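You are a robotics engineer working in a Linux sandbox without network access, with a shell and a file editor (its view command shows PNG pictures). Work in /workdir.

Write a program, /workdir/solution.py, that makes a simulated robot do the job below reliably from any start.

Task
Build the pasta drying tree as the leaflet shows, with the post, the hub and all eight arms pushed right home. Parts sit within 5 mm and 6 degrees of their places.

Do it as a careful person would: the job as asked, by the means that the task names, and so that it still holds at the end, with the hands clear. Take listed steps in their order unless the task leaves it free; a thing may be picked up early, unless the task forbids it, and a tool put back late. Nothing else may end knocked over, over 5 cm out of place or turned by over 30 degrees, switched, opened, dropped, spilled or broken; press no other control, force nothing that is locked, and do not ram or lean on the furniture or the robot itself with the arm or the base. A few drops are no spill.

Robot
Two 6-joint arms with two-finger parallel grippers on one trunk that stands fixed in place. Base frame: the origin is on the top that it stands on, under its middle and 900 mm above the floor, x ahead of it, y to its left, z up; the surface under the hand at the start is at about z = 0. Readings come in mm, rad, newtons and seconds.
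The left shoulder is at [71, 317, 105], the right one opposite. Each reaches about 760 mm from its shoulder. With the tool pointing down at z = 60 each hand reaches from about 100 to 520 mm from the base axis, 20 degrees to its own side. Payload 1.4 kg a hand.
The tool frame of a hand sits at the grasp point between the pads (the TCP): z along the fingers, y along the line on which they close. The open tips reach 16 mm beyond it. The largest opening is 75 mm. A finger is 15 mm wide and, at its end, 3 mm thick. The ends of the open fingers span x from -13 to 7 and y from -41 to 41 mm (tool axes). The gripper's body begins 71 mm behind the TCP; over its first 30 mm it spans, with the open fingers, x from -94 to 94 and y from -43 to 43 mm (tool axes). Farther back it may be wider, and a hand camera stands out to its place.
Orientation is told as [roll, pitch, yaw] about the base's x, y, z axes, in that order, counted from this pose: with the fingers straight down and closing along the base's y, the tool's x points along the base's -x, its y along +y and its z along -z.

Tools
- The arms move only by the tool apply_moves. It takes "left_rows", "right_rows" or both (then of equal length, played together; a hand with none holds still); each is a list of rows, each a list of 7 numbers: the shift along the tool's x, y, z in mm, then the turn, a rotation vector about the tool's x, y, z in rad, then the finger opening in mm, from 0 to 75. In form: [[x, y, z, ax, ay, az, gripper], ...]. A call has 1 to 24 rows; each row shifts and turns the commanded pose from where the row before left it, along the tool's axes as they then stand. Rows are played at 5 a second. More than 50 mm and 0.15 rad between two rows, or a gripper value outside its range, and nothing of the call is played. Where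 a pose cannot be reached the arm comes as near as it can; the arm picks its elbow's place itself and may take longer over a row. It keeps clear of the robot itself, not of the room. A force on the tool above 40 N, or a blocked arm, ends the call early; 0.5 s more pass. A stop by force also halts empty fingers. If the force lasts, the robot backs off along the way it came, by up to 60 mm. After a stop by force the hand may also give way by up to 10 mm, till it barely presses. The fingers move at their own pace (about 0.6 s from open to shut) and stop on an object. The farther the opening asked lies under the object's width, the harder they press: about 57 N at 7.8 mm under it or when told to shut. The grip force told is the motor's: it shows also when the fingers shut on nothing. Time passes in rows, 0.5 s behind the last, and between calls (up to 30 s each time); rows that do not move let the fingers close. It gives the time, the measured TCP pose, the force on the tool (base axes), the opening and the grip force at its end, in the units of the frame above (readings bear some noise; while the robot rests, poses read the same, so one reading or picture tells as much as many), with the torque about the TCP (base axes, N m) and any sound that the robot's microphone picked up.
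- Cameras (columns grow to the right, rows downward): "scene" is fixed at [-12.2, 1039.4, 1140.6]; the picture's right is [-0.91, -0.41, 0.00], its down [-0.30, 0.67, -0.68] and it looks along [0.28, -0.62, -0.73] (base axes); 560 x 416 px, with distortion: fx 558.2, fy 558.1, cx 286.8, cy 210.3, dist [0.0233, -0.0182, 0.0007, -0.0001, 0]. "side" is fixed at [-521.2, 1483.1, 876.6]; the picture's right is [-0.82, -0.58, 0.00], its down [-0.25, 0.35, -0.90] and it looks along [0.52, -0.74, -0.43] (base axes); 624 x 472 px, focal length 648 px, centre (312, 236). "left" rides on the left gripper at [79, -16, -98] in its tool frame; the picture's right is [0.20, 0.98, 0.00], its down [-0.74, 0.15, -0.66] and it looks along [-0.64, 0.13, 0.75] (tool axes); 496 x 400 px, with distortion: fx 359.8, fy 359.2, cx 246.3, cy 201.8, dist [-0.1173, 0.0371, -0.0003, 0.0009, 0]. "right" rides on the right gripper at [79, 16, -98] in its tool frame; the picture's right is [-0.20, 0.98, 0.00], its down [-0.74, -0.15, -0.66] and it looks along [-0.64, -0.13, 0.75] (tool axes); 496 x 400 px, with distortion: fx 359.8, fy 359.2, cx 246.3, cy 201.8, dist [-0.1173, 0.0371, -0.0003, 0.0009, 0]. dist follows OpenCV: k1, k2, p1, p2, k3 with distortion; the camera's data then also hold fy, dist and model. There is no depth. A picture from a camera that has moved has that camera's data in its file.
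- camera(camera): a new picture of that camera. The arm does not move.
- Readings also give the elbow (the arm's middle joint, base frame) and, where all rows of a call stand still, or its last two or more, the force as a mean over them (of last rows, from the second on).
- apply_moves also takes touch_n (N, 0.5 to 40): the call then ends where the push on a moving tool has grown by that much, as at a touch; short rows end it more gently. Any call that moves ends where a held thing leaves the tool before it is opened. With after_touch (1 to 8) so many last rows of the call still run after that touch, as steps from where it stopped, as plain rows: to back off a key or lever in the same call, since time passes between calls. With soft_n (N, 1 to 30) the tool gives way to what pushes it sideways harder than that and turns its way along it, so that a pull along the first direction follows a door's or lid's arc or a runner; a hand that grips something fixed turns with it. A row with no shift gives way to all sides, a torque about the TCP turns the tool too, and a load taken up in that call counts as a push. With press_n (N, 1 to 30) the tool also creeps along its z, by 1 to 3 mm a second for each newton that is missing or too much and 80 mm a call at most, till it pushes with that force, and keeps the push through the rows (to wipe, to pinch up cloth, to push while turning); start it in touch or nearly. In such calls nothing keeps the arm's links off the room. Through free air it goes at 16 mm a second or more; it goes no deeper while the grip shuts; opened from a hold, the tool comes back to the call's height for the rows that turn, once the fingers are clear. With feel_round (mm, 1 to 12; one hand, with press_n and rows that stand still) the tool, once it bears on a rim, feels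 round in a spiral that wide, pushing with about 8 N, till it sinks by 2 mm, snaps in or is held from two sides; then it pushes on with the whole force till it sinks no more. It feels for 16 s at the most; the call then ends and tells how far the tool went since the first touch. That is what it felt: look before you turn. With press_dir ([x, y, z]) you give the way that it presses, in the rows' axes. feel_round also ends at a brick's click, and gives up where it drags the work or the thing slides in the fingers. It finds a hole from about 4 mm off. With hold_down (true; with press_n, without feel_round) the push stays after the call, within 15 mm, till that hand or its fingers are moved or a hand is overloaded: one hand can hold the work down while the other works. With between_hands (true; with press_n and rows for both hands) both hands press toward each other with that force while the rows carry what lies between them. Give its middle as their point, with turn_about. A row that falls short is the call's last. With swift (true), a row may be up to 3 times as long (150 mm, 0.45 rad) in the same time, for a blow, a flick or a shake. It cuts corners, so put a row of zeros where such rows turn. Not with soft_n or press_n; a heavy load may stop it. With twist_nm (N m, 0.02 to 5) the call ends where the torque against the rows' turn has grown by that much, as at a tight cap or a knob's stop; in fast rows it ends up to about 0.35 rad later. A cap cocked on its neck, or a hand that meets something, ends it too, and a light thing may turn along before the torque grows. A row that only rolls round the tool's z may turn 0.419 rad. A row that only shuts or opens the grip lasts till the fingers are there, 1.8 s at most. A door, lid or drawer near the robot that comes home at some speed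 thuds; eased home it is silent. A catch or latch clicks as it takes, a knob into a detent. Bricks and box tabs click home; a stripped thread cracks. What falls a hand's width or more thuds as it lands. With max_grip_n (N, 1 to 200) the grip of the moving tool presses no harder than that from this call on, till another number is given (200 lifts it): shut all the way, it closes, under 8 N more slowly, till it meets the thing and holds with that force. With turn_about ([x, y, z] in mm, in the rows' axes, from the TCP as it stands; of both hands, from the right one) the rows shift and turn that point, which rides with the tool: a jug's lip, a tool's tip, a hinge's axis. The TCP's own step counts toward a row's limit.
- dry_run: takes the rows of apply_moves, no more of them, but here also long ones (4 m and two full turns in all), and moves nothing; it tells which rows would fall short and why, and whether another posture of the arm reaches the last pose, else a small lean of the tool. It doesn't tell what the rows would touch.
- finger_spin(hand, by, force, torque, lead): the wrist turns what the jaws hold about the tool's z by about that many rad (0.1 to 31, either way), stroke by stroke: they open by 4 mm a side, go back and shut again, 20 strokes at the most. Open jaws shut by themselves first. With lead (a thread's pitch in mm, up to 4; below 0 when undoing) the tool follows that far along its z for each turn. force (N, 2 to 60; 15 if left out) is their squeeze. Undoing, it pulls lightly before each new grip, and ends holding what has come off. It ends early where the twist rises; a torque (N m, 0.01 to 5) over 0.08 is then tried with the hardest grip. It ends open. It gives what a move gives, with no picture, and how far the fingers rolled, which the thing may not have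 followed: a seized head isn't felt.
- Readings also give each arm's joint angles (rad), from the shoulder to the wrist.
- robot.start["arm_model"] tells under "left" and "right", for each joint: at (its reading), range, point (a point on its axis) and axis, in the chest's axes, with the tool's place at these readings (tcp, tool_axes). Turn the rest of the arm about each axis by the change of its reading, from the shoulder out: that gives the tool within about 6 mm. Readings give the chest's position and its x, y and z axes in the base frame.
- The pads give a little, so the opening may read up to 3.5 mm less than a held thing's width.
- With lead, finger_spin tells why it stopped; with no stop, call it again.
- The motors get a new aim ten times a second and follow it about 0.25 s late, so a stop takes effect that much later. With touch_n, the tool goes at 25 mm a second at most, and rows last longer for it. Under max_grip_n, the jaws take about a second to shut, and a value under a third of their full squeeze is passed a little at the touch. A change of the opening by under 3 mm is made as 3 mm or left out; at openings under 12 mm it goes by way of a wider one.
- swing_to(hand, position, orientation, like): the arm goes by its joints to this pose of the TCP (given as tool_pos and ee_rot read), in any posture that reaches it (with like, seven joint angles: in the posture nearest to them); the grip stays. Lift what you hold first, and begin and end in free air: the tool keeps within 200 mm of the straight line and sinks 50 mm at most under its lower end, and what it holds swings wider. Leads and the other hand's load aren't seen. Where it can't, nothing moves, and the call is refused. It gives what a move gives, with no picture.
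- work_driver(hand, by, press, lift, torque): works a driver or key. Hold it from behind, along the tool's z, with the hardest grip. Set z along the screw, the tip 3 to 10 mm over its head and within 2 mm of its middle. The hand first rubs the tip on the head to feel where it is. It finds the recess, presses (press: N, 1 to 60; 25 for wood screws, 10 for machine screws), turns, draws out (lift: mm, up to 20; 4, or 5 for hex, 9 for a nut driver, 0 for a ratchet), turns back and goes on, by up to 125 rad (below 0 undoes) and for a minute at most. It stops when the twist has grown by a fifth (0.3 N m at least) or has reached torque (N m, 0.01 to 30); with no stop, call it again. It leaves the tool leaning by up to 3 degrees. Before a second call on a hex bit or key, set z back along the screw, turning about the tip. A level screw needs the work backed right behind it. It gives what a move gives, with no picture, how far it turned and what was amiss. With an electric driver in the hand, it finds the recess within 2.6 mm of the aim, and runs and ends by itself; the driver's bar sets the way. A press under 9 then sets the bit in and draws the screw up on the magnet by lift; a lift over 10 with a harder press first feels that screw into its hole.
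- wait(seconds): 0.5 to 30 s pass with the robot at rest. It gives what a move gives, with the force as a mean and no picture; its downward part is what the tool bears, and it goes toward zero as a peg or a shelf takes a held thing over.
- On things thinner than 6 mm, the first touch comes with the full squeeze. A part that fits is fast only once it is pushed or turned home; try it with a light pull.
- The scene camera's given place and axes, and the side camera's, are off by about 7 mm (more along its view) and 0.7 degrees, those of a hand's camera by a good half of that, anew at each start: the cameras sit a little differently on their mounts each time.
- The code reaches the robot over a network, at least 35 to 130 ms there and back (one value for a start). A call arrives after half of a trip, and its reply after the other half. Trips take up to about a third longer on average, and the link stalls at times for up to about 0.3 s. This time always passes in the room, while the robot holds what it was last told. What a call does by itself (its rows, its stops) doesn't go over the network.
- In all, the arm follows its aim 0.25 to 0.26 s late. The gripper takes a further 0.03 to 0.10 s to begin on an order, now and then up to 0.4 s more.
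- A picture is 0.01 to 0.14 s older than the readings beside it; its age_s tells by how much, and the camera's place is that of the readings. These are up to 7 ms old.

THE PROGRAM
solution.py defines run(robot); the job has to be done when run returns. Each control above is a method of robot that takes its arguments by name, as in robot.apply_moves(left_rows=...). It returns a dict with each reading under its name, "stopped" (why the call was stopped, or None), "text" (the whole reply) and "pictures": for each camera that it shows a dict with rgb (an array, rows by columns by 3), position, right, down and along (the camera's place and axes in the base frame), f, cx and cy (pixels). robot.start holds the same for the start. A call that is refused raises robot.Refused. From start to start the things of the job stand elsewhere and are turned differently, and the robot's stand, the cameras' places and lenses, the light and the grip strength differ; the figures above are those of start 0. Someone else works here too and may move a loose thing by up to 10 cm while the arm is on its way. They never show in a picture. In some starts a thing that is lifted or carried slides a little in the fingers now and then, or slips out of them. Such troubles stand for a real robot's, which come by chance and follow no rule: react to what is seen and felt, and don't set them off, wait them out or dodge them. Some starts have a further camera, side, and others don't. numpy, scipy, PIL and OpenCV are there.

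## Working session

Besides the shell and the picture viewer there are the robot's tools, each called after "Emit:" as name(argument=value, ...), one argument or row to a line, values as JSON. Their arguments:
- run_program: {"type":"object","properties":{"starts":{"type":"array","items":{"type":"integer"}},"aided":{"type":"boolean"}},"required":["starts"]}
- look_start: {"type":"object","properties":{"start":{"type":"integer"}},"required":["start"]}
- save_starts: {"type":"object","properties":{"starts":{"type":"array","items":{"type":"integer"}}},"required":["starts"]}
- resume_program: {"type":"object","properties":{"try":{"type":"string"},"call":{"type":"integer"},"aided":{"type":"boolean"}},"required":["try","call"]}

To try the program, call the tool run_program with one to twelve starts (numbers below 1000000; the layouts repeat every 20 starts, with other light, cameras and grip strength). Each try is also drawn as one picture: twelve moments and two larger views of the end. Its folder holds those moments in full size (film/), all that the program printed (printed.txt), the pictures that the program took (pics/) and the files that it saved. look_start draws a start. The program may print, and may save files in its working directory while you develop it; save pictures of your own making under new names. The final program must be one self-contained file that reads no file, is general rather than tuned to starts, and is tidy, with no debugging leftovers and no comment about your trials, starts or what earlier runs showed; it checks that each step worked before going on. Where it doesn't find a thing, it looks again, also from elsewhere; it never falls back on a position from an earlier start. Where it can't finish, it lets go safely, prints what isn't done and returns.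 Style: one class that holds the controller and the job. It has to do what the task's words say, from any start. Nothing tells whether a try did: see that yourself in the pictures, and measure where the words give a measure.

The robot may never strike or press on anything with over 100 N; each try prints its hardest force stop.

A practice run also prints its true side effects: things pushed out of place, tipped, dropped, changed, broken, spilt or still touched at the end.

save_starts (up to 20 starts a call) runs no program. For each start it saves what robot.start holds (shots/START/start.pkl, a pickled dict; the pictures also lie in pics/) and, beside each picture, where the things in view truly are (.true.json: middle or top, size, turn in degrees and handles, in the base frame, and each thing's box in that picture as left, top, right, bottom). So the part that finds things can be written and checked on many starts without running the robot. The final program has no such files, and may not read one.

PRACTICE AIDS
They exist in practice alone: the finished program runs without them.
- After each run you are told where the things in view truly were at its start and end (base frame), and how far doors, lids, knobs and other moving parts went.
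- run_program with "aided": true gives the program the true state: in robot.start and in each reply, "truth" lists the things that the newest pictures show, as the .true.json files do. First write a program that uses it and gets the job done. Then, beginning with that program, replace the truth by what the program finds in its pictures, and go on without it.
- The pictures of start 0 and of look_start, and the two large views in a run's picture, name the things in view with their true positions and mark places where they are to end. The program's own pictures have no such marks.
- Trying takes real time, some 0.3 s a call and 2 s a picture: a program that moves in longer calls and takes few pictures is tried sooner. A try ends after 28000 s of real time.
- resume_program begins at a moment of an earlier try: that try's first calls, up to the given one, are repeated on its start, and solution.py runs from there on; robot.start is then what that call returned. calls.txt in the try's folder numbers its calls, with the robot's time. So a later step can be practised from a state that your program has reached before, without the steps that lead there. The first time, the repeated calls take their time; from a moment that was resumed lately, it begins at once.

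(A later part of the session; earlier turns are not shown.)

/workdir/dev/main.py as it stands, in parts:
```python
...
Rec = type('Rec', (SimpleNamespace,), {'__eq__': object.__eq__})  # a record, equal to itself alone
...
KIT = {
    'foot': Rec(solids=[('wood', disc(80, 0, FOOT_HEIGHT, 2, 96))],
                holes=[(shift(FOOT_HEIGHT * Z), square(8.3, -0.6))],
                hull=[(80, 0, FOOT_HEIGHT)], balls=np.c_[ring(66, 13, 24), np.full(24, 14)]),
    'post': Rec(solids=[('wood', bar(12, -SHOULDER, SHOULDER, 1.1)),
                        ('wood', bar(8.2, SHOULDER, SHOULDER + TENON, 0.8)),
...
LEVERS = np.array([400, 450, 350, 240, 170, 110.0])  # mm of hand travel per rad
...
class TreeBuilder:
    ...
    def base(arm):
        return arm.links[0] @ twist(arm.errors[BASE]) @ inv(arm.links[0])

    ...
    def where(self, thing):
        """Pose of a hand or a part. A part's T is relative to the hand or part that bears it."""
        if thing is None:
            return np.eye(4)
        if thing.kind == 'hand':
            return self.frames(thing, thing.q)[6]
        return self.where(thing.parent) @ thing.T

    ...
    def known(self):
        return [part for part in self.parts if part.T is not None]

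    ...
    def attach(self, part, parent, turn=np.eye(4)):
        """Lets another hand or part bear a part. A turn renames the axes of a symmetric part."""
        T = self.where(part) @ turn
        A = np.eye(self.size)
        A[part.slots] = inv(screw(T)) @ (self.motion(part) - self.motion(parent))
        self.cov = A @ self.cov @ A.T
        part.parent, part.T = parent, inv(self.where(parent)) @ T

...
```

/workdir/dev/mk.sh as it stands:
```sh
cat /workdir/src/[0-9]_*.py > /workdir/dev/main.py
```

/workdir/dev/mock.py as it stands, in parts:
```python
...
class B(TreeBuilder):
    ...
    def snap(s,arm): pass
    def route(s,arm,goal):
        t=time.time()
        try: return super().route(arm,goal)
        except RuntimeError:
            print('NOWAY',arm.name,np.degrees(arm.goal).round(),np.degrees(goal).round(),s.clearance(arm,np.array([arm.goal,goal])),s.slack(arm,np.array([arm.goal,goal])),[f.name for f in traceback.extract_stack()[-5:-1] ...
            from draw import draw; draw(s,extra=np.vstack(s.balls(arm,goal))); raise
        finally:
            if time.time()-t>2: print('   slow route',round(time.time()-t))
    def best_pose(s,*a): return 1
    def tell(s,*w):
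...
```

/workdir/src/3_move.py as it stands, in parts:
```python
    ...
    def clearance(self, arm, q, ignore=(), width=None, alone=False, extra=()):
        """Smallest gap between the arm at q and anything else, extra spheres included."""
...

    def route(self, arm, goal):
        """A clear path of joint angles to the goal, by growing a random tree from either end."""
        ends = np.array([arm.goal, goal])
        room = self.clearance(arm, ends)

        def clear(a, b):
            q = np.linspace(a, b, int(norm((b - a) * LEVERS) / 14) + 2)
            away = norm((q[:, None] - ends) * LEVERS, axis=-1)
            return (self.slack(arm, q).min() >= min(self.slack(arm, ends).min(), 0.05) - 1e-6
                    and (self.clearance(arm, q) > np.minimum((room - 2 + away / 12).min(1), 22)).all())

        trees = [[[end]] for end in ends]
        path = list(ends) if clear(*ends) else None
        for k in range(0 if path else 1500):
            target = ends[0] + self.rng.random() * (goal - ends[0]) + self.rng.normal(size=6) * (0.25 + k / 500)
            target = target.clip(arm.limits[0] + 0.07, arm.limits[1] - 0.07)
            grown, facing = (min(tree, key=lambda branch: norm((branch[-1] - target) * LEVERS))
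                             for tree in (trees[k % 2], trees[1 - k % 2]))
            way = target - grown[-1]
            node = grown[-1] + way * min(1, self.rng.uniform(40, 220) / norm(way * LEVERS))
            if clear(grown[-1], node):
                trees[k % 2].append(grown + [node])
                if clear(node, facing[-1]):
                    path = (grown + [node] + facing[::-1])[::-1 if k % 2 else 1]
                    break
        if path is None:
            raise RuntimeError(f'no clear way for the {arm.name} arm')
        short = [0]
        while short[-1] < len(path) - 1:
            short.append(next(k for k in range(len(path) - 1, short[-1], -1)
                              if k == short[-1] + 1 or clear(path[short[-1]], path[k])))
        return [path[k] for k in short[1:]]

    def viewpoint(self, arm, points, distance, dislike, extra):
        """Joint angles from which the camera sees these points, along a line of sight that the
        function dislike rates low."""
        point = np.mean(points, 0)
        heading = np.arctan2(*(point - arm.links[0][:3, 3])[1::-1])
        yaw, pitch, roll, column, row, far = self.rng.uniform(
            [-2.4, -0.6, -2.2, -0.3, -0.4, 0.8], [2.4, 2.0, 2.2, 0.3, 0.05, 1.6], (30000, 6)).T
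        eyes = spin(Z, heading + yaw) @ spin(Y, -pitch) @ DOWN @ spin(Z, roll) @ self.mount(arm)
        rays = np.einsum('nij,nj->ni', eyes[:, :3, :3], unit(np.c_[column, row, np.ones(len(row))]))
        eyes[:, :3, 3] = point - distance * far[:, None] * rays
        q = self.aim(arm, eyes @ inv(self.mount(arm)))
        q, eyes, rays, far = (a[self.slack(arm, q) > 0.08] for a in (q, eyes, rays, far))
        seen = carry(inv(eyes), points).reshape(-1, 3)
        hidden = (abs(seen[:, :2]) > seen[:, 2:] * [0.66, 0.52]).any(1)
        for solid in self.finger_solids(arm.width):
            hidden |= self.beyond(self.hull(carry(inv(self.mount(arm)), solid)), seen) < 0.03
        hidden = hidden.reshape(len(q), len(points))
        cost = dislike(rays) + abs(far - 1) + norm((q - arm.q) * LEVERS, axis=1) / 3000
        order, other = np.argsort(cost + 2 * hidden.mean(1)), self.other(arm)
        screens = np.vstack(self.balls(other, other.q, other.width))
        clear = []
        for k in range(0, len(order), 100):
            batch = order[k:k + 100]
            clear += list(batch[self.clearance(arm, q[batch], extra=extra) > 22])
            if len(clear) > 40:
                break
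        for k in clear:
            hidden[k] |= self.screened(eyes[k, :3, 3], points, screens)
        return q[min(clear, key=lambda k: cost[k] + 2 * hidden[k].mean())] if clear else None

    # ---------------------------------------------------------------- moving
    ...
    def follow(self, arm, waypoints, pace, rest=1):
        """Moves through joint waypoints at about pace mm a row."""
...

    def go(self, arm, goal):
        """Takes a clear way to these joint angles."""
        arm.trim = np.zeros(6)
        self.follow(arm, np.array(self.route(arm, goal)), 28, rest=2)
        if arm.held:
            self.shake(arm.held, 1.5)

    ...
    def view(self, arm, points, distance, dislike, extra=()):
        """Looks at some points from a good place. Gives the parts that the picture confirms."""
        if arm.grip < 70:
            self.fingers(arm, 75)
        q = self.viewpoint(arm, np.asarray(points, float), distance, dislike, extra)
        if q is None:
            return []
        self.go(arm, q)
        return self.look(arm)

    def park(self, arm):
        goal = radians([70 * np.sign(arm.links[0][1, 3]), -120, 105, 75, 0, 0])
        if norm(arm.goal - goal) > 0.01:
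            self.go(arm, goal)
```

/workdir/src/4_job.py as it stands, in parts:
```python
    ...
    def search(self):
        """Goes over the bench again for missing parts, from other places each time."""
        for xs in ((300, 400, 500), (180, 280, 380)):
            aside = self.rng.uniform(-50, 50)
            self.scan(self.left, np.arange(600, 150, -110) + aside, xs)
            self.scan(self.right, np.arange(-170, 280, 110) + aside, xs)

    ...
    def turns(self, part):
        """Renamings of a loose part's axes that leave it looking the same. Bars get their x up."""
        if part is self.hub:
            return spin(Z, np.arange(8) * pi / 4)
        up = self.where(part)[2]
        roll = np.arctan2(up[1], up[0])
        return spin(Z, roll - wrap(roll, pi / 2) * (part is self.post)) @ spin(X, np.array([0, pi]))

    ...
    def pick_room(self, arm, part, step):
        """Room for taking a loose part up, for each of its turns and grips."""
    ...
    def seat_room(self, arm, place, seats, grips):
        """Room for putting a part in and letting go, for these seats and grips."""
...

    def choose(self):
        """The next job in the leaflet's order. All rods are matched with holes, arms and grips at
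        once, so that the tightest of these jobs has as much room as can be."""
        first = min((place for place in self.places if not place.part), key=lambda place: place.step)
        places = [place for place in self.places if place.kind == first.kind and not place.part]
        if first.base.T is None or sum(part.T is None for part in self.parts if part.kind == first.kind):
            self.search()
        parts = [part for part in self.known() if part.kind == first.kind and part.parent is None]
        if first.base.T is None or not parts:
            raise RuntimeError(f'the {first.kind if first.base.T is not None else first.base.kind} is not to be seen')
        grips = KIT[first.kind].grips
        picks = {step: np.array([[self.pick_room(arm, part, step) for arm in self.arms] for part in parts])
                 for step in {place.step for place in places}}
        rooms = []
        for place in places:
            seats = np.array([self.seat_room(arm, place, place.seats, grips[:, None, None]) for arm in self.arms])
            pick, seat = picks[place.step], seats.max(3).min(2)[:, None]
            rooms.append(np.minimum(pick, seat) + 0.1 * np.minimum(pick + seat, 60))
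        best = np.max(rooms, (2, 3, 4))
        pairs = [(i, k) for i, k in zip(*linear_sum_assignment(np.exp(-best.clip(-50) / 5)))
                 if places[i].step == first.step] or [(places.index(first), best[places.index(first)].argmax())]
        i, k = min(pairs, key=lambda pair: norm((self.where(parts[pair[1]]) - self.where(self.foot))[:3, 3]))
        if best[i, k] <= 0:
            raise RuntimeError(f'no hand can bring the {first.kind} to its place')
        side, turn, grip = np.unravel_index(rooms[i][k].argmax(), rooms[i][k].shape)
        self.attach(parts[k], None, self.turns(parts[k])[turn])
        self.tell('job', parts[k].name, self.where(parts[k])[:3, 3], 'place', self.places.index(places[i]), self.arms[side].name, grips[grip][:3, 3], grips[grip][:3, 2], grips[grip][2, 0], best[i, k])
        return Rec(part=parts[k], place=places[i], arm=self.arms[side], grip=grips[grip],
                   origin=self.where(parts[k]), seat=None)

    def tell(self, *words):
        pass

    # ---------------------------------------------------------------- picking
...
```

View /workdir/tmp/m.png

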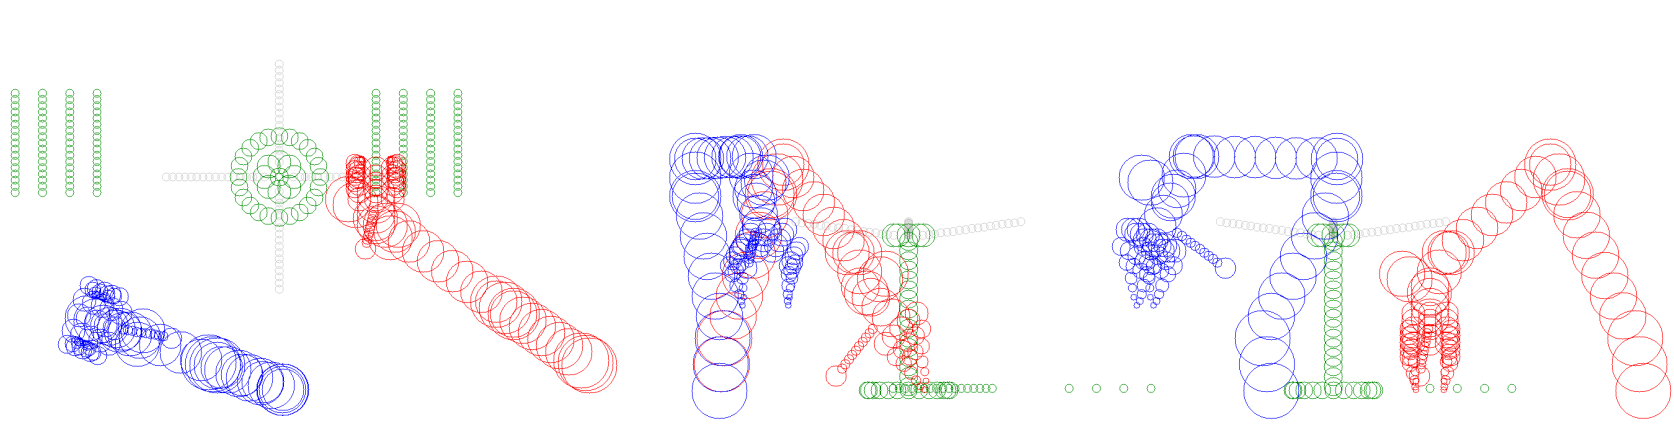

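```bash
cd /workdir; python - <<'E'
f='src/4_job.py'; s=open(f).read()
old=s[s.index("    def choose(self)"):s.index("    def tell(self")]
new='''    def choose(self):
        """The next job in the leaflet's order, for the part nearest to the tree. All rods are
        matched with holes, arms and grips at once, so that none is left without room."""
        first = min((place for place in self.places if not place.part), key=lambda place: place.step)
        places = [place for place in self.places if place.kind == first.kind and not place.part]
        if first.base.T is None or any(part.T is None for part in self.parts if part.kind == first.kind):
            self.search()
        parts = [part for part in self.known() if part.kind == first.kind and part.parent is None]
        if first.base.T is None or not parts:
            raise RuntimeError(f'the {first.kind if first.base.T is not None else first.base.kind} is not to be seen')
        parts.sort(key=lambda part: norm((self.where(part) - self.where(self.foot))[:3, 3]))
        grips = KIT[first.kind].grips
        picks = {step: np.array([[self.pick_room(arm, part, 0 if (part, step) == (parts[0], first.step) else step)
                                  for arm in self.arms] for part in parts])
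                 for step in {place.step for place in places}}
        rooms = []
        for place in places:
            seats = np.array([self.seat_room(arm, place, place.seats, grips[:, None, None]) for arm in self.arms])
            pick, seat = picks[place.step], seats.max(3).min(2)[:, None]
            rooms.append(np.minimum(pick, seat) + 0.1 * np.minimum(pick + seat, 60))
        best = np.max(rooms, (2, 3, 4))
        matched = list(zip(*linear_sum_assignment(np.exp(-best.clip(-50) / 5))))
        pairs = [(i, k) for i, k in np.argwhere(best > 3) if places[i].step == first.step]
        if not pairs:
            raise RuntimeError(f'no hand can bring the {first.kind} to its place')
        i, k = min(pairs, key=lambda pair: (pair not in matched, pair[1], -best[pair]))
        side, turn, grip = np.unravel_index(rooms[i][k].argmax(), rooms[i][k].shape)
        self.attach(parts[k], None, self.turns(parts[k])[turn])
        self.tell('job', parts[k].name, self.where(parts[k])[:3, 3], 'place', self.places.index(places[i]), self.arms[side].name, grips[grip][:3, 3], grips[grip][:3, 2], grips[grip][2, 0].round(2), best[i, k].round(1))
        return Rec(part=parts[k], place=places[i], arm=self.arms[side], grip=grips[grip],
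                   origin=self.where(parts[k]), seat=None)

'''
s=s.replace(old,new)
open(f,'w').write(s)
f='src/3_move.py'; s=open(f).read()
old=s[s.index("    def route(self"):s.index("    def viewpoint(self")]
new='''    def route(self, arm, goal):
        """Waypoints of a clear way to these joint angles, or None. It grows a random tree from
        either end, and asks for less room the longer it takes."""
        ends = np.array([arm.goal, goal])
        room, slack, wanted = self.clearance(arm, ends), min(self.slack(arm, ends).min(), 0.05), 22

        def clear(a, b):
            q = np.linspace(a, b, int(norm((b - a) * LEVERS) / 14) + 2)
            away = norm((q[:, None] - ends) * LEVERS, axis=-1)
            return (self.slack(arm, q).min() > slack - 1e-6
                    and (self.clearance(arm, q) > np.minimum((room - 2 + away / 12).min(1), wanted)).all())

        trees = [[[end]] for end in ends]
        path = list(ends) if clear(*ends) else None
        for k in range(0 if path else 1500):
            wanted = max(22 - k / 40, 13)
            target = ends[0] + self.rng.random() * (goal - ends[0])
            target += self.rng.normal(size=6) * self.rng.uniform(0.1, 0.3 + k / 500)
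            target = target.clip(arm.limits[0] + 0.07, arm.limits[1] - 0.07)
            grown, facing = (min(tree, key=lambda branch: norm((branch[-1] - target) * LEVERS))
                             for tree in (trees[k % 2], trees[1 - k % 2]))
            way = target - grown[-1]
            node = grown[-1] + way * min(1, self.rng.uniform(30, 220) / norm(way * LEVERS))
            if clear(grown[-1], node):
                trees[k % 2].append(grown + [node])
                if clear(node, facing[-1]):
                    path = (grown + [node] + facing[::-1])[::-1 if k % 2 else 1]
                    break
        if path is None:
            return None
        short = [0]
        while short[-1] < len(path) - 1:
            short.append(next(k for k in range(len(path) - 1, short[-1], -1)
                              if k == short[-1] + 1 or clear(path[short[-1]], path[k])))
        return np.array([path[k] for k in short[1:]])

'''
s=s.replace(old,new)
s=s.replace('''    def viewpoint(self, arm, points, distance, dislike, extra):
        """Joint angles from which the camera sees these points, along a line of sight that the
        function dislike rates low."""''','''    def viewpoints(self, arm, points, distance, dislike, extra):
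        """Joint angles from which the camera sees these points, best first: along a line of sight
        that the function dislike rates low."""''')
s=s.replace('''        return q[min(clear, key=lambda k: cost[k] + 2 * hidden[k].mean())] if clear else None
''','''        return q[sorted(clear, key=lambda k: cost[k] + 2 * hidden[k].mean())]
''')
s=s.replace('''        arm.trim = np.zeros(6)
        self.follow(arm, np.array(self.route(arm, goal)), 28, rest=2)
''','''        waypoints = next((way for way in (self.route(arm, goal) for goal in goals) if way is not None), None)
        if waypoints is None:
            raise RuntimeError(f'there is no clear way for the {arm.name} arm')
        arm.trim = np.zeros(6)
        self.follow(arm, waypoints, 28, rest=2)
''').replace('''    def go(self, arm, goal):
        """Takes a clear way to these joint angles."""''','''    def go(self, arm, *goals):
        """Goes to the first of these joint angles to which there is a clear way."""''')
s=s.replace('''        q = self.viewpoint(arm, np.asarray(points, float), distance, dislike, extra)
        if q is None:
            return []
        self.go(arm, q)
''','''        goals = self.viewpoints(arm, np.asarray(points, float), distance, dislike, extra)
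        if not len(goals):
            return []
        self.go(arm, *goals[:9:3])
''').replace("radians([70 * np.sign","radians([85 * np.sign")
open(f,'w').write(s)
f='dev/mock.py'; s=open(f).read()
old=s[s.index("    def route"):s.index("    def best_pose")]
s=s.replace(old,"""    def route(s,arm,goal):
        t=time.time(); w=super().route(arm,goal)
        if w is None: print('NOWAY',arm.name,np.degrees(arm.goal).round(),np.degrees(goal).round(),s.clearance(arm,np.array([arm.goal,goal])),[f.name for f in traceback.extract_stack()[-7:-3]])
        if time.time()-t>4: print('   slow route',round(time.time()-t))
        return w
""")
open(f,'w').write(s)
E
sh dev/mk.sh; export OMP_NUM_THREADS=1; (python dev/mock.py "[3]" job,view > tmp/a.txt 2>&1 & python dev/mock.py "[0]" job,view > tmp/b.txt 2>&1; wait); cat tmp/a.txt tmp/b.txt | grep -v "^  *view.*[0-9] $" | cut -c1-190 | head -70
```

```text
job post 1 [360. 120.  20.] place 0 right [ 6.5  0.  30. ] [-0.92  0.   -0.38] -0.92 15.7
job hub 2 [387. 424.   8.] place 1 left [ 0.  0. 53.] [ 0.76  0.1  -0.64] -0.77 35.6
job rod 7 [420.  44.  24.] place 8 right [ 5.  0. 36.] [-0.71  0.   -0.71] 0.71 23.7
job rod 8 [420.   0.  24.] place 6 left [ 5.  0. 24.] [-0.71  0.   -0.71] 0.71 19.6
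job rod 4 [420. 538.  24.] place 2 left [ 5.  0. 36.] [-0.92  0.    0.38] -0.92 18.5
job rod 5 [420. 582.  24.] place 4 left [  5.   0. -12.] [-0.79  0.   -0.61] 0.79 21.5
job rod 9 [420. -44.  24.] place 9 right [ 5.  0. 36.] [-0.92  0.    0.38] -0.92 15.6
job rod 10 [420. -88.  24.] place 7 right [ 5.  0. 36.] [-0.71  0.   -0.71] 0.71 23.0
   slow route 9
job rod 3 [420. 494.  24.] place 3 left [ 5.  0. 36.] [-0.97  0.    0.26] -0.97 19.0
job rod 6 [420. 626.  24.] place 5 left [5. 0. 0.] [-0.71  0.   -0.71] 0.71 22.0
   slow route 7
START 3 done 10 calls 253 rows 2326 looks 124 cpu 105 [365. 200.]
job post 1 [360.  70.  20.] place 0 left [  6.5   0.  -30. ] [-0.79  0.   -0.61] 0.79 14.4
job hub 2 [440. 365.   8.] place 1 left [ 0.  0. 53.] [ 0.77  0.   -0.64] -0.77 36.4
job rod 7 [420.  -6.  24.] place 8 right [ 5.  0. 36.] [-0.71  0.   -0.71] 0.71 23.7
job rod 9 [420. -94.  24.] place 2 right [ 5.  0. 36.] [-1.  0.  0.] 1.0 19.3
job rod 4 [420. 488.  24.] place 4 left [  5.   0. -12.] [-0.79  0.   -0.61] 0.79 21.9
job rod 6 [420. 576.  24.] place 6 left [  5.   0. -12.] [-0.71  0.   -0.71] 0.71 22.6
job rod 8 [420. -50.  24.] place 9 right [ 5.  0. 24.] [-0.97  0.    0.26] -0.97 16.0
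   slow route 6
job rod 3 [420. 444.  24.] place 5 left [5. 0. 0.] [-0.71  0.   -0.71] 0.71 22.0
job rod 10 [ 420. -138.   24.] place 7 right [ 5.  0. 36.] [-0.71  0.   -0.71] 0.71 23.3
job rod 5 [420. 532.  24.] place 3 left [ 5.  0. 12.] [-0.97  0.    0.26] -0.97 18.3
   slow route 6
START 0 done 10 calls 252 rows 2269 looks 124 cpu 104 [365. 190.]
```

Emit:
run_program(
  starts=[1,8],
  aided=true,
)

```text
start 1: the program ran to its end; ended at 1689 s after 781 calls; force stops 0; side effects: none; picture: runs/024_start1/film.png
truly, at the start (base frame, mm): drying tree post middle [360.0, 20.0, 20.0], turned -90.0 degrees; drying tree hub middle [485.0, 276.0, 38.0], turned 10.0 degrees; drying arm middle [420.0, 394.0, 24.0], turned -90.0 degrees; drying arm middle [420.0, 438.0, 24.0], turned -90.0 degrees; drying arm middle [420.0, 482.0, 24.0], turned -90.0 degrees; drying arm middle [420.0, 526.0, 24.0], turned -90.0 degrees; drying arm middle [420.0, -56.0, 24.0], turned -90.0 degrees; drying arm middle [420.0, -100.0, 24.0], turned -90.0 degrees; drying arm middle [420.0, -144.0, 24.0], turned -90.0 degrees; drying arm middle [420.0, -188.0, 24.0], turned -90.0 degrees; green pastry board middle [365.0, 170.0, 12.0], turned -90.0 degrees; drying tree foot middle [325.0, 170.0, 21.0], turned -90.0 degrees; pasta dough piece middle [320.0, -410.0, 8.0], turned 100.0 degrees; drying tree leaflet middle [640.0, 250.0, 133.0], turned -90.0 degrees; salad spinner lid middle [658.0, -270.0, 143.0], turned to -0.0 degrees (shut 0.0, open 100.0); spinner basket middle [660.0, -270.0, 57.0], turned to 0.0 degrees (shut 0.0, open 360.0)
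truly, at the end (base frame, mm): drying tree post middle [373.0, 183.0, 144.0], turned 0.0 degrees; drying tree hub middle [373.0, 183.0, 284.0], turned 0.0 degrees; drying arm middle [270.0, 181.0, 277.0], turned -85.0 degrees; drying arm middle [371.0, 286.0, 277.0], turned 9.0 degrees; drying arm middle [299.0, 254.0, 277.0], turned -141.0 degrees; drying arm middle [444.0, 258.0, 277.0], turned -46.0 degrees; drying arm middle [374.0, 79.0, 277.0], turned 4.0 degrees; drying arm middle [445.0, 108.0, 277.0], turned -129.0 degrees; drying arm middle [478.0, 185.0, 277.0], turned 114.0 degrees; drying arm middle [301.0, 109.0, 278.0], turned -50.0 degrees; pasta dough piece middle [320.0, -410.0, 8.0], turned 100.0 degrees; bean cup middle [289.0, 749.0, 35.0], turned 120.0 degrees
truly, parts that move: salad spinner lid turns from 0 (shut) to 100 (open) degrees: -0 at the start, -0 to -0 on the way, -0 at the end; spinner basket turns from 0 (shut) to 360 (open) degrees: 0 at the start, 0 to 0 on the way, 0 at the end; salad spinner crank turns from 0 (shut) to 360 (open) degrees: 0 at the start, 0 to 0 on the way, 0 at the end
Setback: the rod does not go in.
Setback: the rod does not go in.
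real 1840 s, cpu 519 s

start 8: the program ran to its end; ended at 1053 s after 476 calls; force stops 0; side effects: none; picture: runs/024_start8/film.png
truly, at the start (base frame, mm): drying tree post middle [310.0, 120.0, 20.0], turned -90.0 degrees; drying tree hub middle [404.0, 416.0, 38.0], turned 28.0 degrees; drying arm middle [370.0, 494.0, 24.0], turned -90.0 degrees; drying arm middle [370.0, 538.0, 24.0], turned -90.0 degrees; drying arm middle [370.0, 582.0, 24.0], turned -90.0 degrees; drying arm middle [370.0, 626.0, 24.0], turned -90.0 degrees; drying arm middle [370.0, 44.0, 24.0], turned -90.0 degrees; drying arm middle [370.0, 0.0, 24.0], turned -90.0 degrees; drying arm middle [370.0, -44.0, 24.0], turned -90.0 degrees; drying arm middle [370.0, -88.0, 24.0], turned -90.0 degrees; pasta dough piece middle [270.0, -310.0, 8.0], turned 100.0 degrees; salad spinner lid middle [608.0, -170.0, 143.0], turned to -0.0 degrees (shut 0.0, open 100.0); spinner basket middle [610.0, -170.0, 57.0], turned to 0.0 degrees (shut 0.0, open 360.0); salad spinner middle [619.0, -170.0, 70.0], turned -90.0 degrees; salad spinner crank middle [657.0, -170.0, 184.0], turned to 0.0 degrees (shut 0.0, open 360.0); bean cup middle [239.0, 849.0, 35.0], turned 120.0 degrees
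truly, at the end (base frame, mm): drying tree post middle [350.0, 207.0, 144.0], turned -177.0 degrees; drying tree hub middle [350.0, 207.0, 284.0], turned 4.0 degrees; drying arm middle [370.0, 491.0, 24.0], turned -90.0 degrees; drying arm middle [344.0, 311.0, 277.0], turned 21.0 degrees; drying arm middle [371.0, 579.0, 24.0], turned -90.0 degrees; drying arm middle [371.0, 623.0, 24.0], turned -90.0 degrees; drying arm middle [247.0, 199.0, 277.0], turned -82.0 degrees; drying arm middle [358.0, 105.0, 277.0], turned 8.0 degrees; drying arm middle [369.0, -47.0, 24.0], turned -90.0 degrees; drying arm middle [369.0, -91.0, 24.0], turned -90.0 degrees; pasta dough piece middle [270.0, -310.0, 8.0], turned 100.0 degrees; bean cup middle [239.0, 849.0, 35.0], turned 120.0 degrees; green pastry board middle [315.0, 267.0, 12.0], turned -90.0 degrees; drying tree foot middle [350.0, 207.0, 21.0], turned -87.0 degrees
truly, parts that move: salad spinner lid turns from 0 (shut) to 100 (open) degrees: -0 at the start, -0 to -0 on the way, -0 at the end; spinner basket turns from 0 (shut) to 360 (open) degrees: 0 at the start, 0 to 0 on the way, 0 at the end; salad spinner crank turns from 0 (shut) to 360 (open) degrees: 0 at the start, 0 to 0 on the way, 0 at the end
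Setback: the post and its place are not seen well enough.
Setback: the move was stopped: out of reach.
Setback: the fingers missed the rod.
Setback: the fingers missed the rod.
Setback: the fingers missed the rod.
Setback: the fingers missed the rod.
Setback: the fingers missed the rod.
Setback: the fingers missed the rod.
Setback: the fingers missed the rod.
Setback: the fingers missed the rod.
Setback: the fingers missed the rod.
Setback: the fingers missed the rod.
real 1073 s, cpu 304 s
```

```bash
cd /workdir; grep -v "^look" runs/024_start1/out.txt | grep -v sight | sed -E 's/hub \[[^|]*\| //; s/tilt/t/g' | cut -c1-170 | head -150
```

```text
== mark 21 job t 61.0
job post 1 [361.73  11.    21.37] place 0 left [  6.5   0.  -30. ] [-0.79  0.   -0.61] 0.79 19.8
   seat room 27.429145731072886
   ready [ 0.37  0.1  23.98]
         [('post', [324.0, 169.0, 169.0], 0.0, 0), ('foot', [325.0, 170.0, 21.0], -90.0, 0)]
   enter 14.0 [-0.19  0.5  12.31] [ 0.08 -0.07 -0.  ]
         [('post', [325.0, 170.0, 154.0], 0.0, 0), ('foot', [325.0, 170.0, 21.0], -90.0, 0)]
   enter -3.0 [-0.28 -0.29  2.07] [ 0.29 -2.23  0.  ]
         [('post', [325.0, 170.0, 144.0], 0.0, 1), ('foot', [325.0, 168.0, 21.0], -90.0, 0)]
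   enter -6.0 [-0.18 -1.    2.1 ] [ 0.49 -5.16  0.  ]
         [('post', [325.0, 169.0, 144.0], 0.0, 2), ('foot', [325.0, 165.0, 21.0], -90.0, 0)]
   ready [-0.09 -0.15 25.12]
         [('post', [325.0, 165.0, 170.0], 0.0, 1), ('foot', [326.0, 165.0, 21.0], -90.0, 0)]
   enter 14.0 [-0.19 -0.22 17.83] [ 0.33 -1.91 -0.  ]
         [('post', [325.0, 164.0, 161.0], 0.0, 1), ('foot', [326.0, 163.0, 21.0], -90.0, 0)]
   ready [-0.5  -0.09 24.62]
         [('post', [324.0, 162.0, 171.0], -1.0, 0), ('foot', [326.0, 163.0, 21.0], -90.0, 0)]
   enter 14.0 [-0.4   0.74 15.77] [ 0.08 -2.43 -0.  ]
         [('post', [326.0, 162.0, 158.0], 0.0, 1), ('foot', [326.0, 160.0, 21.0], -90.0, 0)]
   enter -3.0 [-0.33 -0.28  1.73] [ 0.17 -2.39 -0.  ]
         [('post', [326.0, 163.0, 144.0], 0.0, 1), ('foot', [326.0, 160.0, 21.0], -90.0, 0)]
   enter -6.0 [-0.11 -0.67  1.25] [ 0.27 -3.93 -0.  ]
         [('post', [326.0, 162.0, 144.0], 0.0, 2), ('foot', [326.0, 159.0, 21.0], -90.0, 0)]
   left True [ 0.18 -0.05  0.  ] [-0.02  0.16 89.93]
         [('post', [352.0, 185.0, 144.0], -1.0, 0), ('foot', [351.0, 185.0, 21.0], -91.0, 0)]
== mark 110 job t 232.9
job hub 2 [490.45 265.51   7.88] place 1 left [ 0.  0. 53.] [ 0.82  0.   -0.57] -0.82 31.9
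   seat room 44.01233121817004
   socket 0.04324858501309256
   seat room 39.76686279115863
   ready [ 0.59 -0.15 23.21]
         
   enter 14.0 [-0.63 -0.58 14.76] [-0.56  0.83 -0.03]
         
   enter -3.0 [-2.57 -1.89  0.6 ] [ 0.99  1.43 -0.04]
         
   left True [-0.17  0.17  0.26] [ -0.12   0.08 -90.02]
         
== mark 156 job t 347.8
job rod 6 [426.65 385.29  24.48] place 6 left [  5.   0. -12.] [-0.71  0.   -0.71] 0.71 23.0
   seat room 29.99328532229823
   ready [ 0.19 -0.43 26.33]
         r132.0 dz1 az180 t82
   enter 16.0 [-0.56 -1.56 18.94] [3.15 0.15 1.15]
         r121.0 dz-1 az180 t82
   enter -1.5 [-1.2  -0.87 16.7 ] [17.61 -5.47  1.94]
         r121.0 dz-2 az179 t83
   ready [ 0.68 -0.07 25.78]
         r131.0 dz1 az180 t83
   enter 16.0 [ 0.34  0.57 17.02] [ 0.22  0.84 -0.16]
         r118.0 dz-1 az180 t82
   enter -1.5 [1.25 0.28 1.36] [4.6  0.77 1.14]
         r103.0 dz-3 az179 t82
   enter -3.0 [1.47 0.52 1.62] [4.83 1.27 1.09]
         r103.0 dz-3 az179 t82
   ready [-0.17 -0.1  25.79]
         r141.0 dz3 az-180 t83
   enter 16.0 [-0.35  0.34 20.27] [3.95 1.13 0.41]
         r123.0 dz1 az-179 t82
Setback: the rod does not go in.
== mark 237 job t 510.4
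   seat room 31.529253255817522
   ready [-0.08 -0.44 24.79]
         r133.0 dz1 az-179 t82
   enter 16.0 [ 0.12 -0.82 18.07] [ 1.42 -0.99  0.03]
         r120.0 dz-1 az-180 t82
   enter -1.5 [0.49 0.51 6.8 ] [ 8.1  -3.86  1.55]
         r108.0 dz-4 az-179 t82
   ready [ 0.25  1.02 25.49]
         r134.1 dz1 az178 t83
   enter 16.0 [ 0.17 -1.01 18.06] [ 1.28 -0.14  0.32]
         r120.0 dz-2 az180 t82
   enter -1.5 [ 1.53  1.   18.38] [19.05 -0.91  0.75]
         r120.0 dz-2 az-180 t83
   ready [-0.26  0.08 25.68]
         r140.0 dz2 az-179 t83
   enter 16.0 [ 0.21 -0.76 19.04] [2.68 0.29 1.04]
         r121.1 dz-1 az-178 t82
   enter -1.5 [-0.34 -0.1   1.34] [ 3.1  -0.42  0.1 ]
         r103.1 dz-3 az-177 t82
   enter -3.0 [-0.31 -0.12  1.19] [ 4.28 -0.45 -0.46]
         r103.1 dz-3 az-177 t82
   left True [-0.24  0.38  0.01] [ 0.16 -2.31  0.  ]
         r104.1 dz-7 az-177 t85
== mark 315 job t 663.8
job rod 9 [420.58 -65.63  25.08] place 8 right [ 5.  0. 36.] [-0.71  0.   -0.71] 0.71 24.8
   seat room 80.9109054501347
   ready [ 0.19 -0.31 24.46]
         r104.1 dz-7 az-177 t85 | r133.1 dz2 az-88 t81
   enter 16.0 [ 0.1   0.66 16.23] [-0.49 -0.13 -0.23]
         r103.1 dz-8 az-177 t85 | r117.1 dz0 az-88 t82
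   enter -1.5 [-0.15  0.12  1.1 ] [0.69 2.23 0.65]
         r103.2 dz-7 az-177 t85 | r103.1 dz-3 az-87 t82
   enter -3.0 [-0.72  0.42  0.86] [1.06 4.81 1.53]
         r103.1 dz-7 az-177 t85 | r103.1 dz-3 az-88 t82
   left True [-0.24  0.4  -0.13] [ 0.06 -2.63  0.  ]
         r104.1 dz-7 az-177 t85 | r104.1 dz-7 az-87 t85
== mark 360 job t 780.7
job rod 5 [427.39 429.32  24.11] place 4 left [  5.   0. -12.] [-0.71  0.   -0.71] 0.71 22.4
   seat room 26.39907508053052
   ready [ 0.59 -0.36 24.93]
         r104.1 dz-7 az-177 t85 | r130.2 dz0 az93 t82 | r103.1 dz-7 az-87 t85
   enter 16.0 [ 0.39 -0.12 18.86] [-0.09 -2.94  1.06]
         r104.1 dz-7 az-177 t85 | r120.1 dz0 az93 t82 | r103.1 dz-8 az-87 t86
   enter -1.5 [-0.09  0.33  7.95] [  2.29 -10.03   3.19]
         r103.0 dz-7 az-178 t85 | r109.1 dz-1 az93 t82 | r103.0 dz-9 az-88 t87
   ready [ 0.62  0.08 24.8 ]
         r103.1 dz-7 az-178 t85 | r130.1 dz2 az92 t82 | r104.0 dz-7 az-88 t85
   enter 16.0 [ 0.06  0.4  17.48] [ 0.75 -0.78  0.37]
         r103.0 dz-7 az-178 t85 | r118.0 dz1 az91 t81 | r103.1 dz-8 az-88 t85
   enter -1.5 [-0.08  0.44  7.41] [ 1.51 -9.02  3.2 ]
         r103.1 dz-7 az-178 t85 | r108.0 dz-1 az91 t82 | r103.0 dz-10 az-88 t87
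   ready [ 0.56  0.19 25.8 ]
         r103.0 dz-7 az-178 t85 | r131.0 dz0 az91 t82 | r103.0 dz-7 az-88 t85
   enter 16.0 [ 0.08  0.07 16.25] [-0.34  0.06 -0.07]
         r103.0 dz-7 az-178 t85 | r117.0 dz0 az91 t82 | r103.0 dz-7 az-88 t85
   enter -1.5 [0.32 0.37 1.8 ] [-0.49 -3.34  1.14]
         r103.1 dz-7 az-178 t85 | r103.0 dz-2 az91 t82 | r103.1 dz-8 az-88 t86
   enter -3.0 [0.4  0.69 1.96] [-0.22 -5.35  1.92]
         r103.1 dz-7 az-178 t85 | r103.0 dz-2 az92 t82 | r103.0 dz-9 az-88 t86
Setback: the rod does not go in.
== mark 437 job t 945.7
   seat room 22.601588108610994
   ready [ 0.09  0.41 25.17]
         r103.1 dz-7 az-178 t85 | r130.1 dz0 az92 t82 | r103.0 dz-7 az-89 t85
   enter 16.0 [ 0.42  0.95 15.97] [ 0.48 -0.6   0.34]
         r103.0 dz-7 az-178 t85 | r117.0 dz1 az91 t81 | r103.0 dz-8 az-88 t85
   enter -1.5 [-0.09  0.17  1.05] [-0.02 -3.09  1.06]
         r103.1 dz-7 az-178 t85 | r103.0 dz-2 az91 t82 | r103.0 dz-8 az-88 t86
   enter -3.0 [-0.06  0.06  1.3 ] [ 0.43 -4.18  1.49]
         r103.1 dz-7 az-178 t85 | r103.0 dz-3 az91 t82 | r103.0 dz-8 az-88 t86
   left True [-0.33  0.33  2.14] [ 0.9  -3.48  0.02]
         r103.1 dz-7 az-178 t85 | r103.1 dz-7 az92 t85 | r103.0 dz-7 az-88 t85
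== mark 469 job t 1007.3
job rod 8 [ 420.34 -154.07   25.18] place 2 right [ 5.  0. 36.] [-0.97  0.   -0.26] 0.97 20.2
   seat room 26.24485699918442
   ready [ 0.6 -0.3 25.9]
         r103.1 dz-7 az-178 t85 | r103.1 dz-7 az92 t85 | r103.0 dz-7 az-88 t85 | r132.0 dz1 az1 t81
   enter 16.0 [-0.06  0.26 18.85] [-2.69  0.12  1.06]
         r103.1 dz-8 az-178 t86 | r103.1 dz-7 az92 t85 | r103.0 dz-7 az-88 t85 | r121.0 dz1 az1 t82
   enter -1.5 [ 0.54 -0.02  4.75] [-6.01  2.2   2.23]
         r102.1 dz-9 az-177 t86 | r103.1 dz-7 az93 t85 | r103.1 dz-7 az-87 t85 | r109.0 dz-1 az1 t81
   ready [-0.17 -0.2  25.19]
         r103.0 dz-7 az-178 t85 | r103.1 dz-7 az92 t85 | r103.0 dz-7 az-89 t85 | r125.1 dz7 az2 t80
   enter 16.0 [ 0.49 -0.36 16.49] [-0.36 -1.87  0.5 ]
         r103.0 dz-10 az-178 t87 | r103.1 dz-7 az92 t85 | r103.0 dz-7 az-89 t85 | r119.1 dz2 az2 t81
   enter -1.5 [-0.17 -0.32  0.69] [-2.79 -1.87  1.27]
         r103.0 dz-11 az-178 t87 | r103.1 dz-7 az92 t85 | r103.0 dz-7 az-89 t85 | r104.0 dz0 az2 t81
   left True [0.14 0.36 3.16] [-1.95 -4.07 -0.06]
         r103.0 dz-7 az-178 t85 | r103.1 dz-7 az92 t85 | r103.0 dz-7 az-89 t85 | r105.1 dz-6 az2 t85
```

View /workdir/runs/024_start1/film.png

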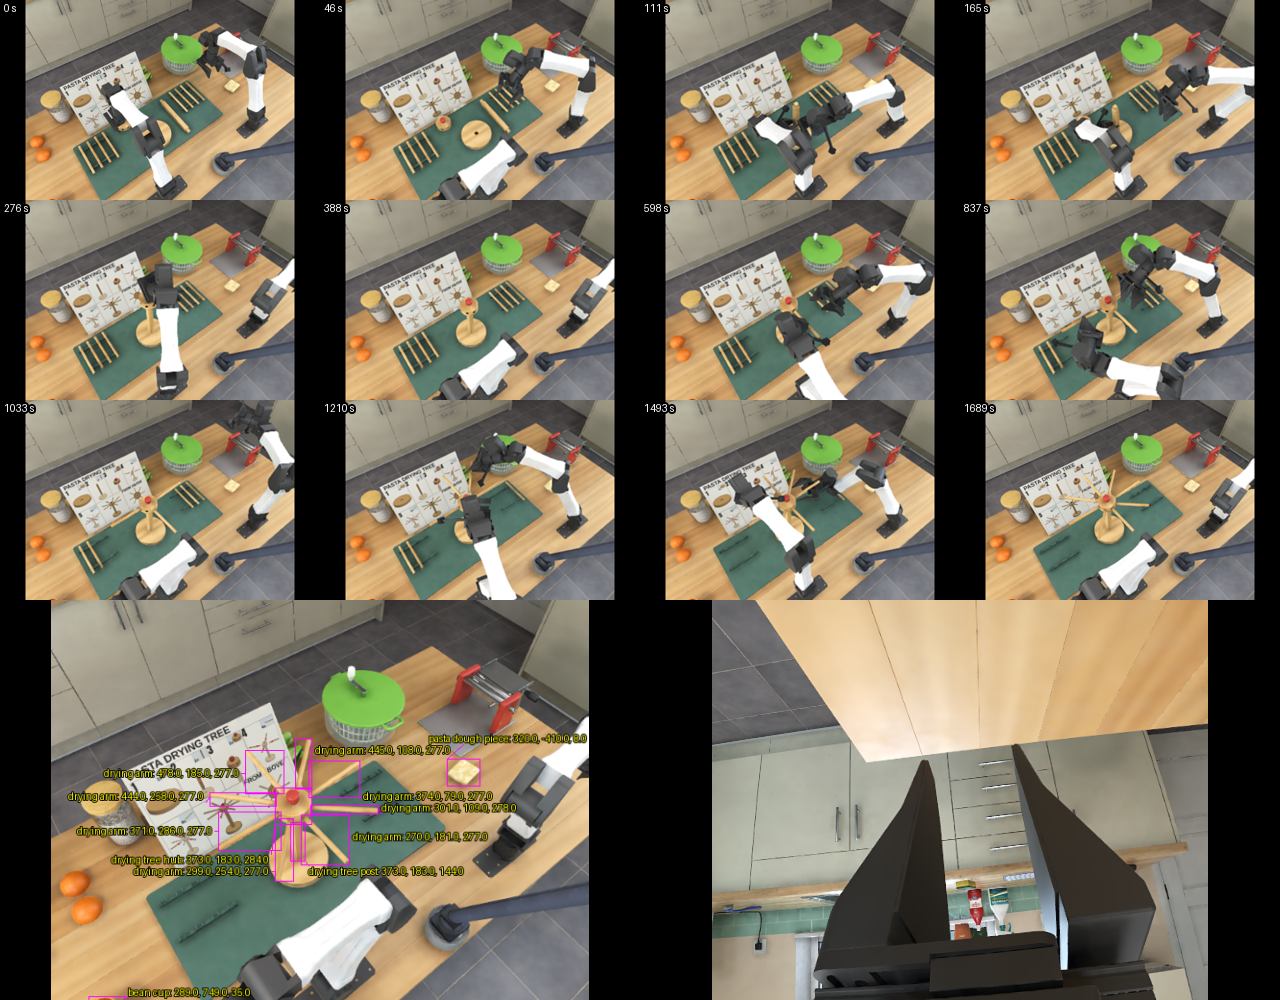

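```bash
cd /workdir; sed -E 's/hub \[[^|]*\| //; s/tilt/t/g' runs/024_start8/out.txt | awk 'NR>=9 && NR<=75' | cut -c1-170; echo ...; grep -n -B12 -A22 "out of reach" runs/024_start8/out.txt | cut -c1-250 | head -60
```

```text
job post 1 [314.58 112.98  21.21] place 0 right [ 6.5  0.  30. ] [-0.92  0.   -0.38] -0.92 19.9
look 25 r foot0:1.1 post1:0.6 rod7:0.7 rod8:1.9  1.0s
look 27 r foot0:2.1 post1:1.7 rod7:1.7  0.9s
look 32 r foot0:0.6 post1:0.7 rod7:0.4 rod8:0.4  1.0s
   seat room 91.73928532224255
look 35 l foot0:4.0 post1:2.8 hub2:5.7 rod3:4.0 rod4:3.7 rod5:3.6 rod7:7.0 rod8:7.2  1.1s
look 36 r post1:0.4  0.7s
   sight [ 0.95  0.13 -0.27] 1 3.33 [ 1.65 -2.81 36.37]
look 38 l foot0:0.7 post1:1.7 hub2:0.8 rod7:0.8 rod8:0.7 rod9:1.1  1.2s
   sight [ 0.76 -0.53 -0.37] 2 3.31 [ 0.01 -3.14 36.32]
look 40 l foot0:2.0 post1:1.1 hub2:3.6 rod3:4.2 rod4:4.7 rod5:5.1 rod7:1.6 rod8:2.0  1.1s
   sight [ 0.83  0.5  -0.26] 3 3.3 [ 0.43 -3.06 36.64]
look 42 l foot0:0.9 post1:0.3 hub2:0.9  1.1s
   sight [ 0.39 -0.91 -0.16] 4 3.31 [ 0.13 -2.88 36.63]
look 44 l foot0:0.1 post1:0.2 hub2:0.3 rod7:0.4 rod8:0.4 rod9:0.6  1.1s
   sight [ 0.36 -0.82 -0.44] 5 3.31 [-0.02 -2.88 36.79]
look 46 l foot0:0.2 post1:0.5 hub2:1.0 rod3:1.2 rod7:0.8 rod8:1.0 rod9:1.1  1.1s
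   sight [ 0.88  0.14 -0.45] 6 3.31 [-0.04 -2.94 36.83]
Setback: the post and its place are not seen well enough.
== mark 47 job t 138.7
   seat room 87.17579960345148
look 51 l foot0:0.7 post1:0.2 hub2:0.8 rod7:0.7 rod9:1.0  1.3s
look 52 r post1:0.3  1.5s
   sight [ 0.87 -0.36 -0.35] 1 3.92 [ 0.94 -3.55 42.57]
look 54 l foot0:0.9 post1:0.8 hub2:1.3 rod3:1.2 rod4:1.2 rod5:1.3 rod7:1.3  1.1s
   sight [ 0.88  0.39 -0.26] 2 1.3 [ 0.85 -3.3  42.43]
look 56 l foot0:0.8 post1:0.7 hub2:1.5 rod7:1.6 rod8:1.7 rod9:1.8 rod10:2.0  0.7s
   sight [ 0.47 -0.76 -0.45] 3 1.29 [ 0.75 -3.17 42.36]
look 58 l foot0:0.7 post1:0.6 hub2:0.9 rod3:0.9 rod4:0.9 rod5:1.0 rod7:1.0 rod8:1.0  0.9s
   sight [ 0.94  0.3  -0.18] 4 0.71 [ 0.98 -3.12 42.35]
look 63 l foot0:1.0 post1:1.2 hub2:1.3 rod3:1.2 rod4:1.3 rod5:1.3 rod7:1.3 rod8:1.4  1.0s
look 64 r post1:1.8  0.6s
   ready [ 0.19 -0.06 23.05]
         [('post', [276.0, 271.0, 170.0], -178.0, 0), ('foot', [275.0, 270.0, 21.0], -90.0, 0)]
look 70 l foot0:3.4 post1:0.9 hub2:0.2 rod3:0.2 rod4:0.2 rod5:0.2 rod7:0.2 rod8:0.2  1.0s
   enter 14.0 [ 0.25  1.42 17.88] [0.23 3.22 0.  ]
         [('post', [275.0, 273.0, 162.0], -178.0, 1), ('foot', [276.0, 274.0, 21.0], -90.0, 0)]
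look 73 l foot0:0.9 post1:0.1 hub2:0.6 rod3:0.6 rod7:0.7 rod8:0.8  0.8s
look 74 r post1:0.1  0.6s
   sight [ 0.84 -0.39 -0.39] 1 1.89 [ 0.42  1.62 38.86]
look 76 l foot0:0.4 post1:0.2 hub2:0.6 rod7:0.3  1.0s
   sight [ 0.38 -0.9  -0.24] 2 1.89 [ 0.29  1.65 38.97]
look 78 l foot0:1.5 post1:1.2 hub2:2.0 rod3:2.0  1.1s
   sight [0.91 0.41 0.01] 3 0.6 [ 0.28  1.65 38.68]
look 82 l foot0:0.1 post1:0.4 hub2:0.2 rod3:0.2  0.8s
look 83 r post1:0.2  0.7s
   ready [ 0.23  0.97 23.2 ]
         [('post', [277.0, 273.0, 172.0], -178.0, 0), ('foot', [276.0, 274.0, 21.0], -90.0, 0)]
look 93 l foot0:4.3 post1:0.5 hub2:0.0 rod3:0.0  1.2s
   enter 14.0 [-0.43  1.03 17.15] [0.62 4.27 0.01]
         [('post', [276.0, 277.0, 162.0], -178.0, 1), ('foot', [276.0, 278.0, 21.0], -90.0, 0)]
look 97 l foot0:1.8 post1:0.3 hub2:0.1 rod3:0.1  0.8s
   enter -3.0 [ 0.53  0.16 -0.77] [0.65 2.5  0.01]
         [('post', [276.0, 275.0, 144.0], -178.0, 1), ('foot', [276.0, 276.0, 21.0], -88.0, 0)]
look 101 l foot0:8.3 post1:0.8 rod3:0.9 rod7:0.7  1.0s
look 102 r post1:0.7  0.7s
   sight [ 0.93  0.19 -0.32] 1 1.85 [ 1.3  -0.03  0.45]
look 104 l foot0:1.7 post1:1.1 rod7:1.7 rod8:1.8  0.9s
   sight [ 0.65 -0.75 -0.16] 2 1.83 [ 0.59 -0.32  0.69]
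look 106 l foot0:0.7 post1:0.9 rod7:1.2 rod8:1.3 rod9:1.4 rod10:1.5  0.8s
   sight [ 0.27 -0.87 -0.41] 3 1.83 [ 0.26 -0.4   0.69]
look 108 l foot0:0.2 post1:0.3 hub2:0.6 rod7:0.6 rod8:0.8 rod9:0.9 rod10:1.2  1.0s
   sight [ 0.92 -0.22 -0.32] 4 1.83 [ 0.26 -0.5   0.74]
look 110 l foot0:1.6 post1:0.8 hub2:1.7  1.1s
   sight [ 0.77  0.63 -0.15] 5 1.83 [ 0.09 -0.39  0.76]
look 112 l foot0:0.5 post1:0.6 hub2:0.6 rod3:0.7 rod4:0.7 rod5:0.8  1.3s
   sight [ 0.71  0.2  -0.68] 6 0.65 [ 0.17 -0.37  0.85]
...
164-look 253 l foot0:0.9 hub2:1.0 rod8:0.8 rod9:0.4  1.0s
165-   sight [ 0.72 -0.11 -0.68] 2 0.48 [0.15 0.36 8.35]
166-look 258 l foot0:4.7 hub2:5.2 rod8:0.8 rod9:0.2  2.6s
167-look 259 r foot0:2.9 post1:2.9 rod3:2.2 rod4:2.4 rod5:2.5 rod8:0.3  3.1s
168-   ready [ 1.22 -0.5  25.33]
169-         hub [350. 210. 284.] yaw 3.0 tilt 0 | r103.3 dz-7 az-176 tilt85 | r139.2 dz0 az-87 tilt83
170-look 269 l foot0:1.0 hub2:4.1 rod8:0.0 rod9:0.1  0.7s
171-   enter 16.0 [-0.58 -2.8  20.38] [1.13 4.38 0.9 ]
172-         hub [350. 211. 284.] yaw 3.0 tilt 0 | r103.3 dz-7 az-176 tilt85 | r124.0 dz-2 az-89 tilt83
173-look 273 l post1:11.4 rod7:14.9  2.4s
174-look 274 r foot0:3.3 post1:1.7 rod3:1.2 rod4:1.3 rod5:1.4 rod8:0.6  0.9s
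175-   sight [ 0.9  -0.07  0.43] 0 3.4 [-2.79 -9.31 54.59]
176:   ! 275 None {'left hand out of reach, approached as far as the arm can': "row 5 (row 5: the arm would meet the robot's body; short by 5.0 mm and 0.052 rad)"}
177:Setback: the move was stopped: out of reach.
178-== mark 276 job t 652.4
179-   seat room 66.63987155010665
180-look 281 l hub2:19.1 rod7:19.9 rod8:2.3 rod9:2.9 rod10:3.0  1.9s
181-look 282 r post1:5.7 hub2:3.4 rod3:1.2 rod4:1.3 rod5:1.3 rod7:5.0 rod8:0.3  1.1s
182-   sight [ 0.31 -0.95 -0.06] 1 4.0 [ 0.67  8.58 24.18]
183-look 286 l hub2:1.5 rod8:2.9  0.8s
184-   sight [ 0.78 -0.31  0.54] 2 0.46 [-2.12  9.09 26.04]
185-look 289 l hub2:0.2 rod8:0.2  0.8s
186-look 290 r foot0:10.2 post1:9.1 rod3:0.5 rod4:0.5 rod5:0.6 rod7:2.8 rod8:0.3  2.6s
187-   ready [ 0.61 -0.07 28.18]
188-         hub [350. 210. 284.] yaw 3.0 tilt 0 | r103.3 dz-7 az-176 tilt85 | r131.3 dz1 az-86 tilt81
189-look 294 l hub2:4.7 rod8:0.4  0.6s
190-   enter 16.0 [ 4.66  2.46 21.37] [-5.66  3.42  1.23]
191-         hub [348. 222. 284.] yaw 4.0 tilt 3 | r103.3 dz-7 az-176 tilt85 | r124.3 dz1 az-82 tilt82
192-look 297 l post1:7.7 hub2:10.9 rod7:8.8 rod8:1.5  0.8s
193-look 298 r foot0:2.4 post1:0.4 hub2:0.5 rod3:1.2 rod4:1.3 rod5:1.4 rod7:0.6 rod8:0.3  0.9s
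194-   sight [0.8  0.13 0.59] 1 0.63 [ 2.14  6.02 26.83]
195-look 301 l hub2:1.5 rod8:1.3 rod9:1.5 rod10:1.5  0.9s
196-   sight [ 0.51 -0.81 -0.31] 2 0.35 [ 1.97  5.79 27.25]
197-look 303 l hub2:0.0 rod8:0.2 rod9:0.1 rod10:0.1  0.8s
198-look 304 r foot0:0.8 post1:0.6 rod3:1.1 rod4:1.2 rod5:1.2 rod7:0.5 rod8:0.2  0.9s
199-   ready [ 0.38  0.72 25.13]
```

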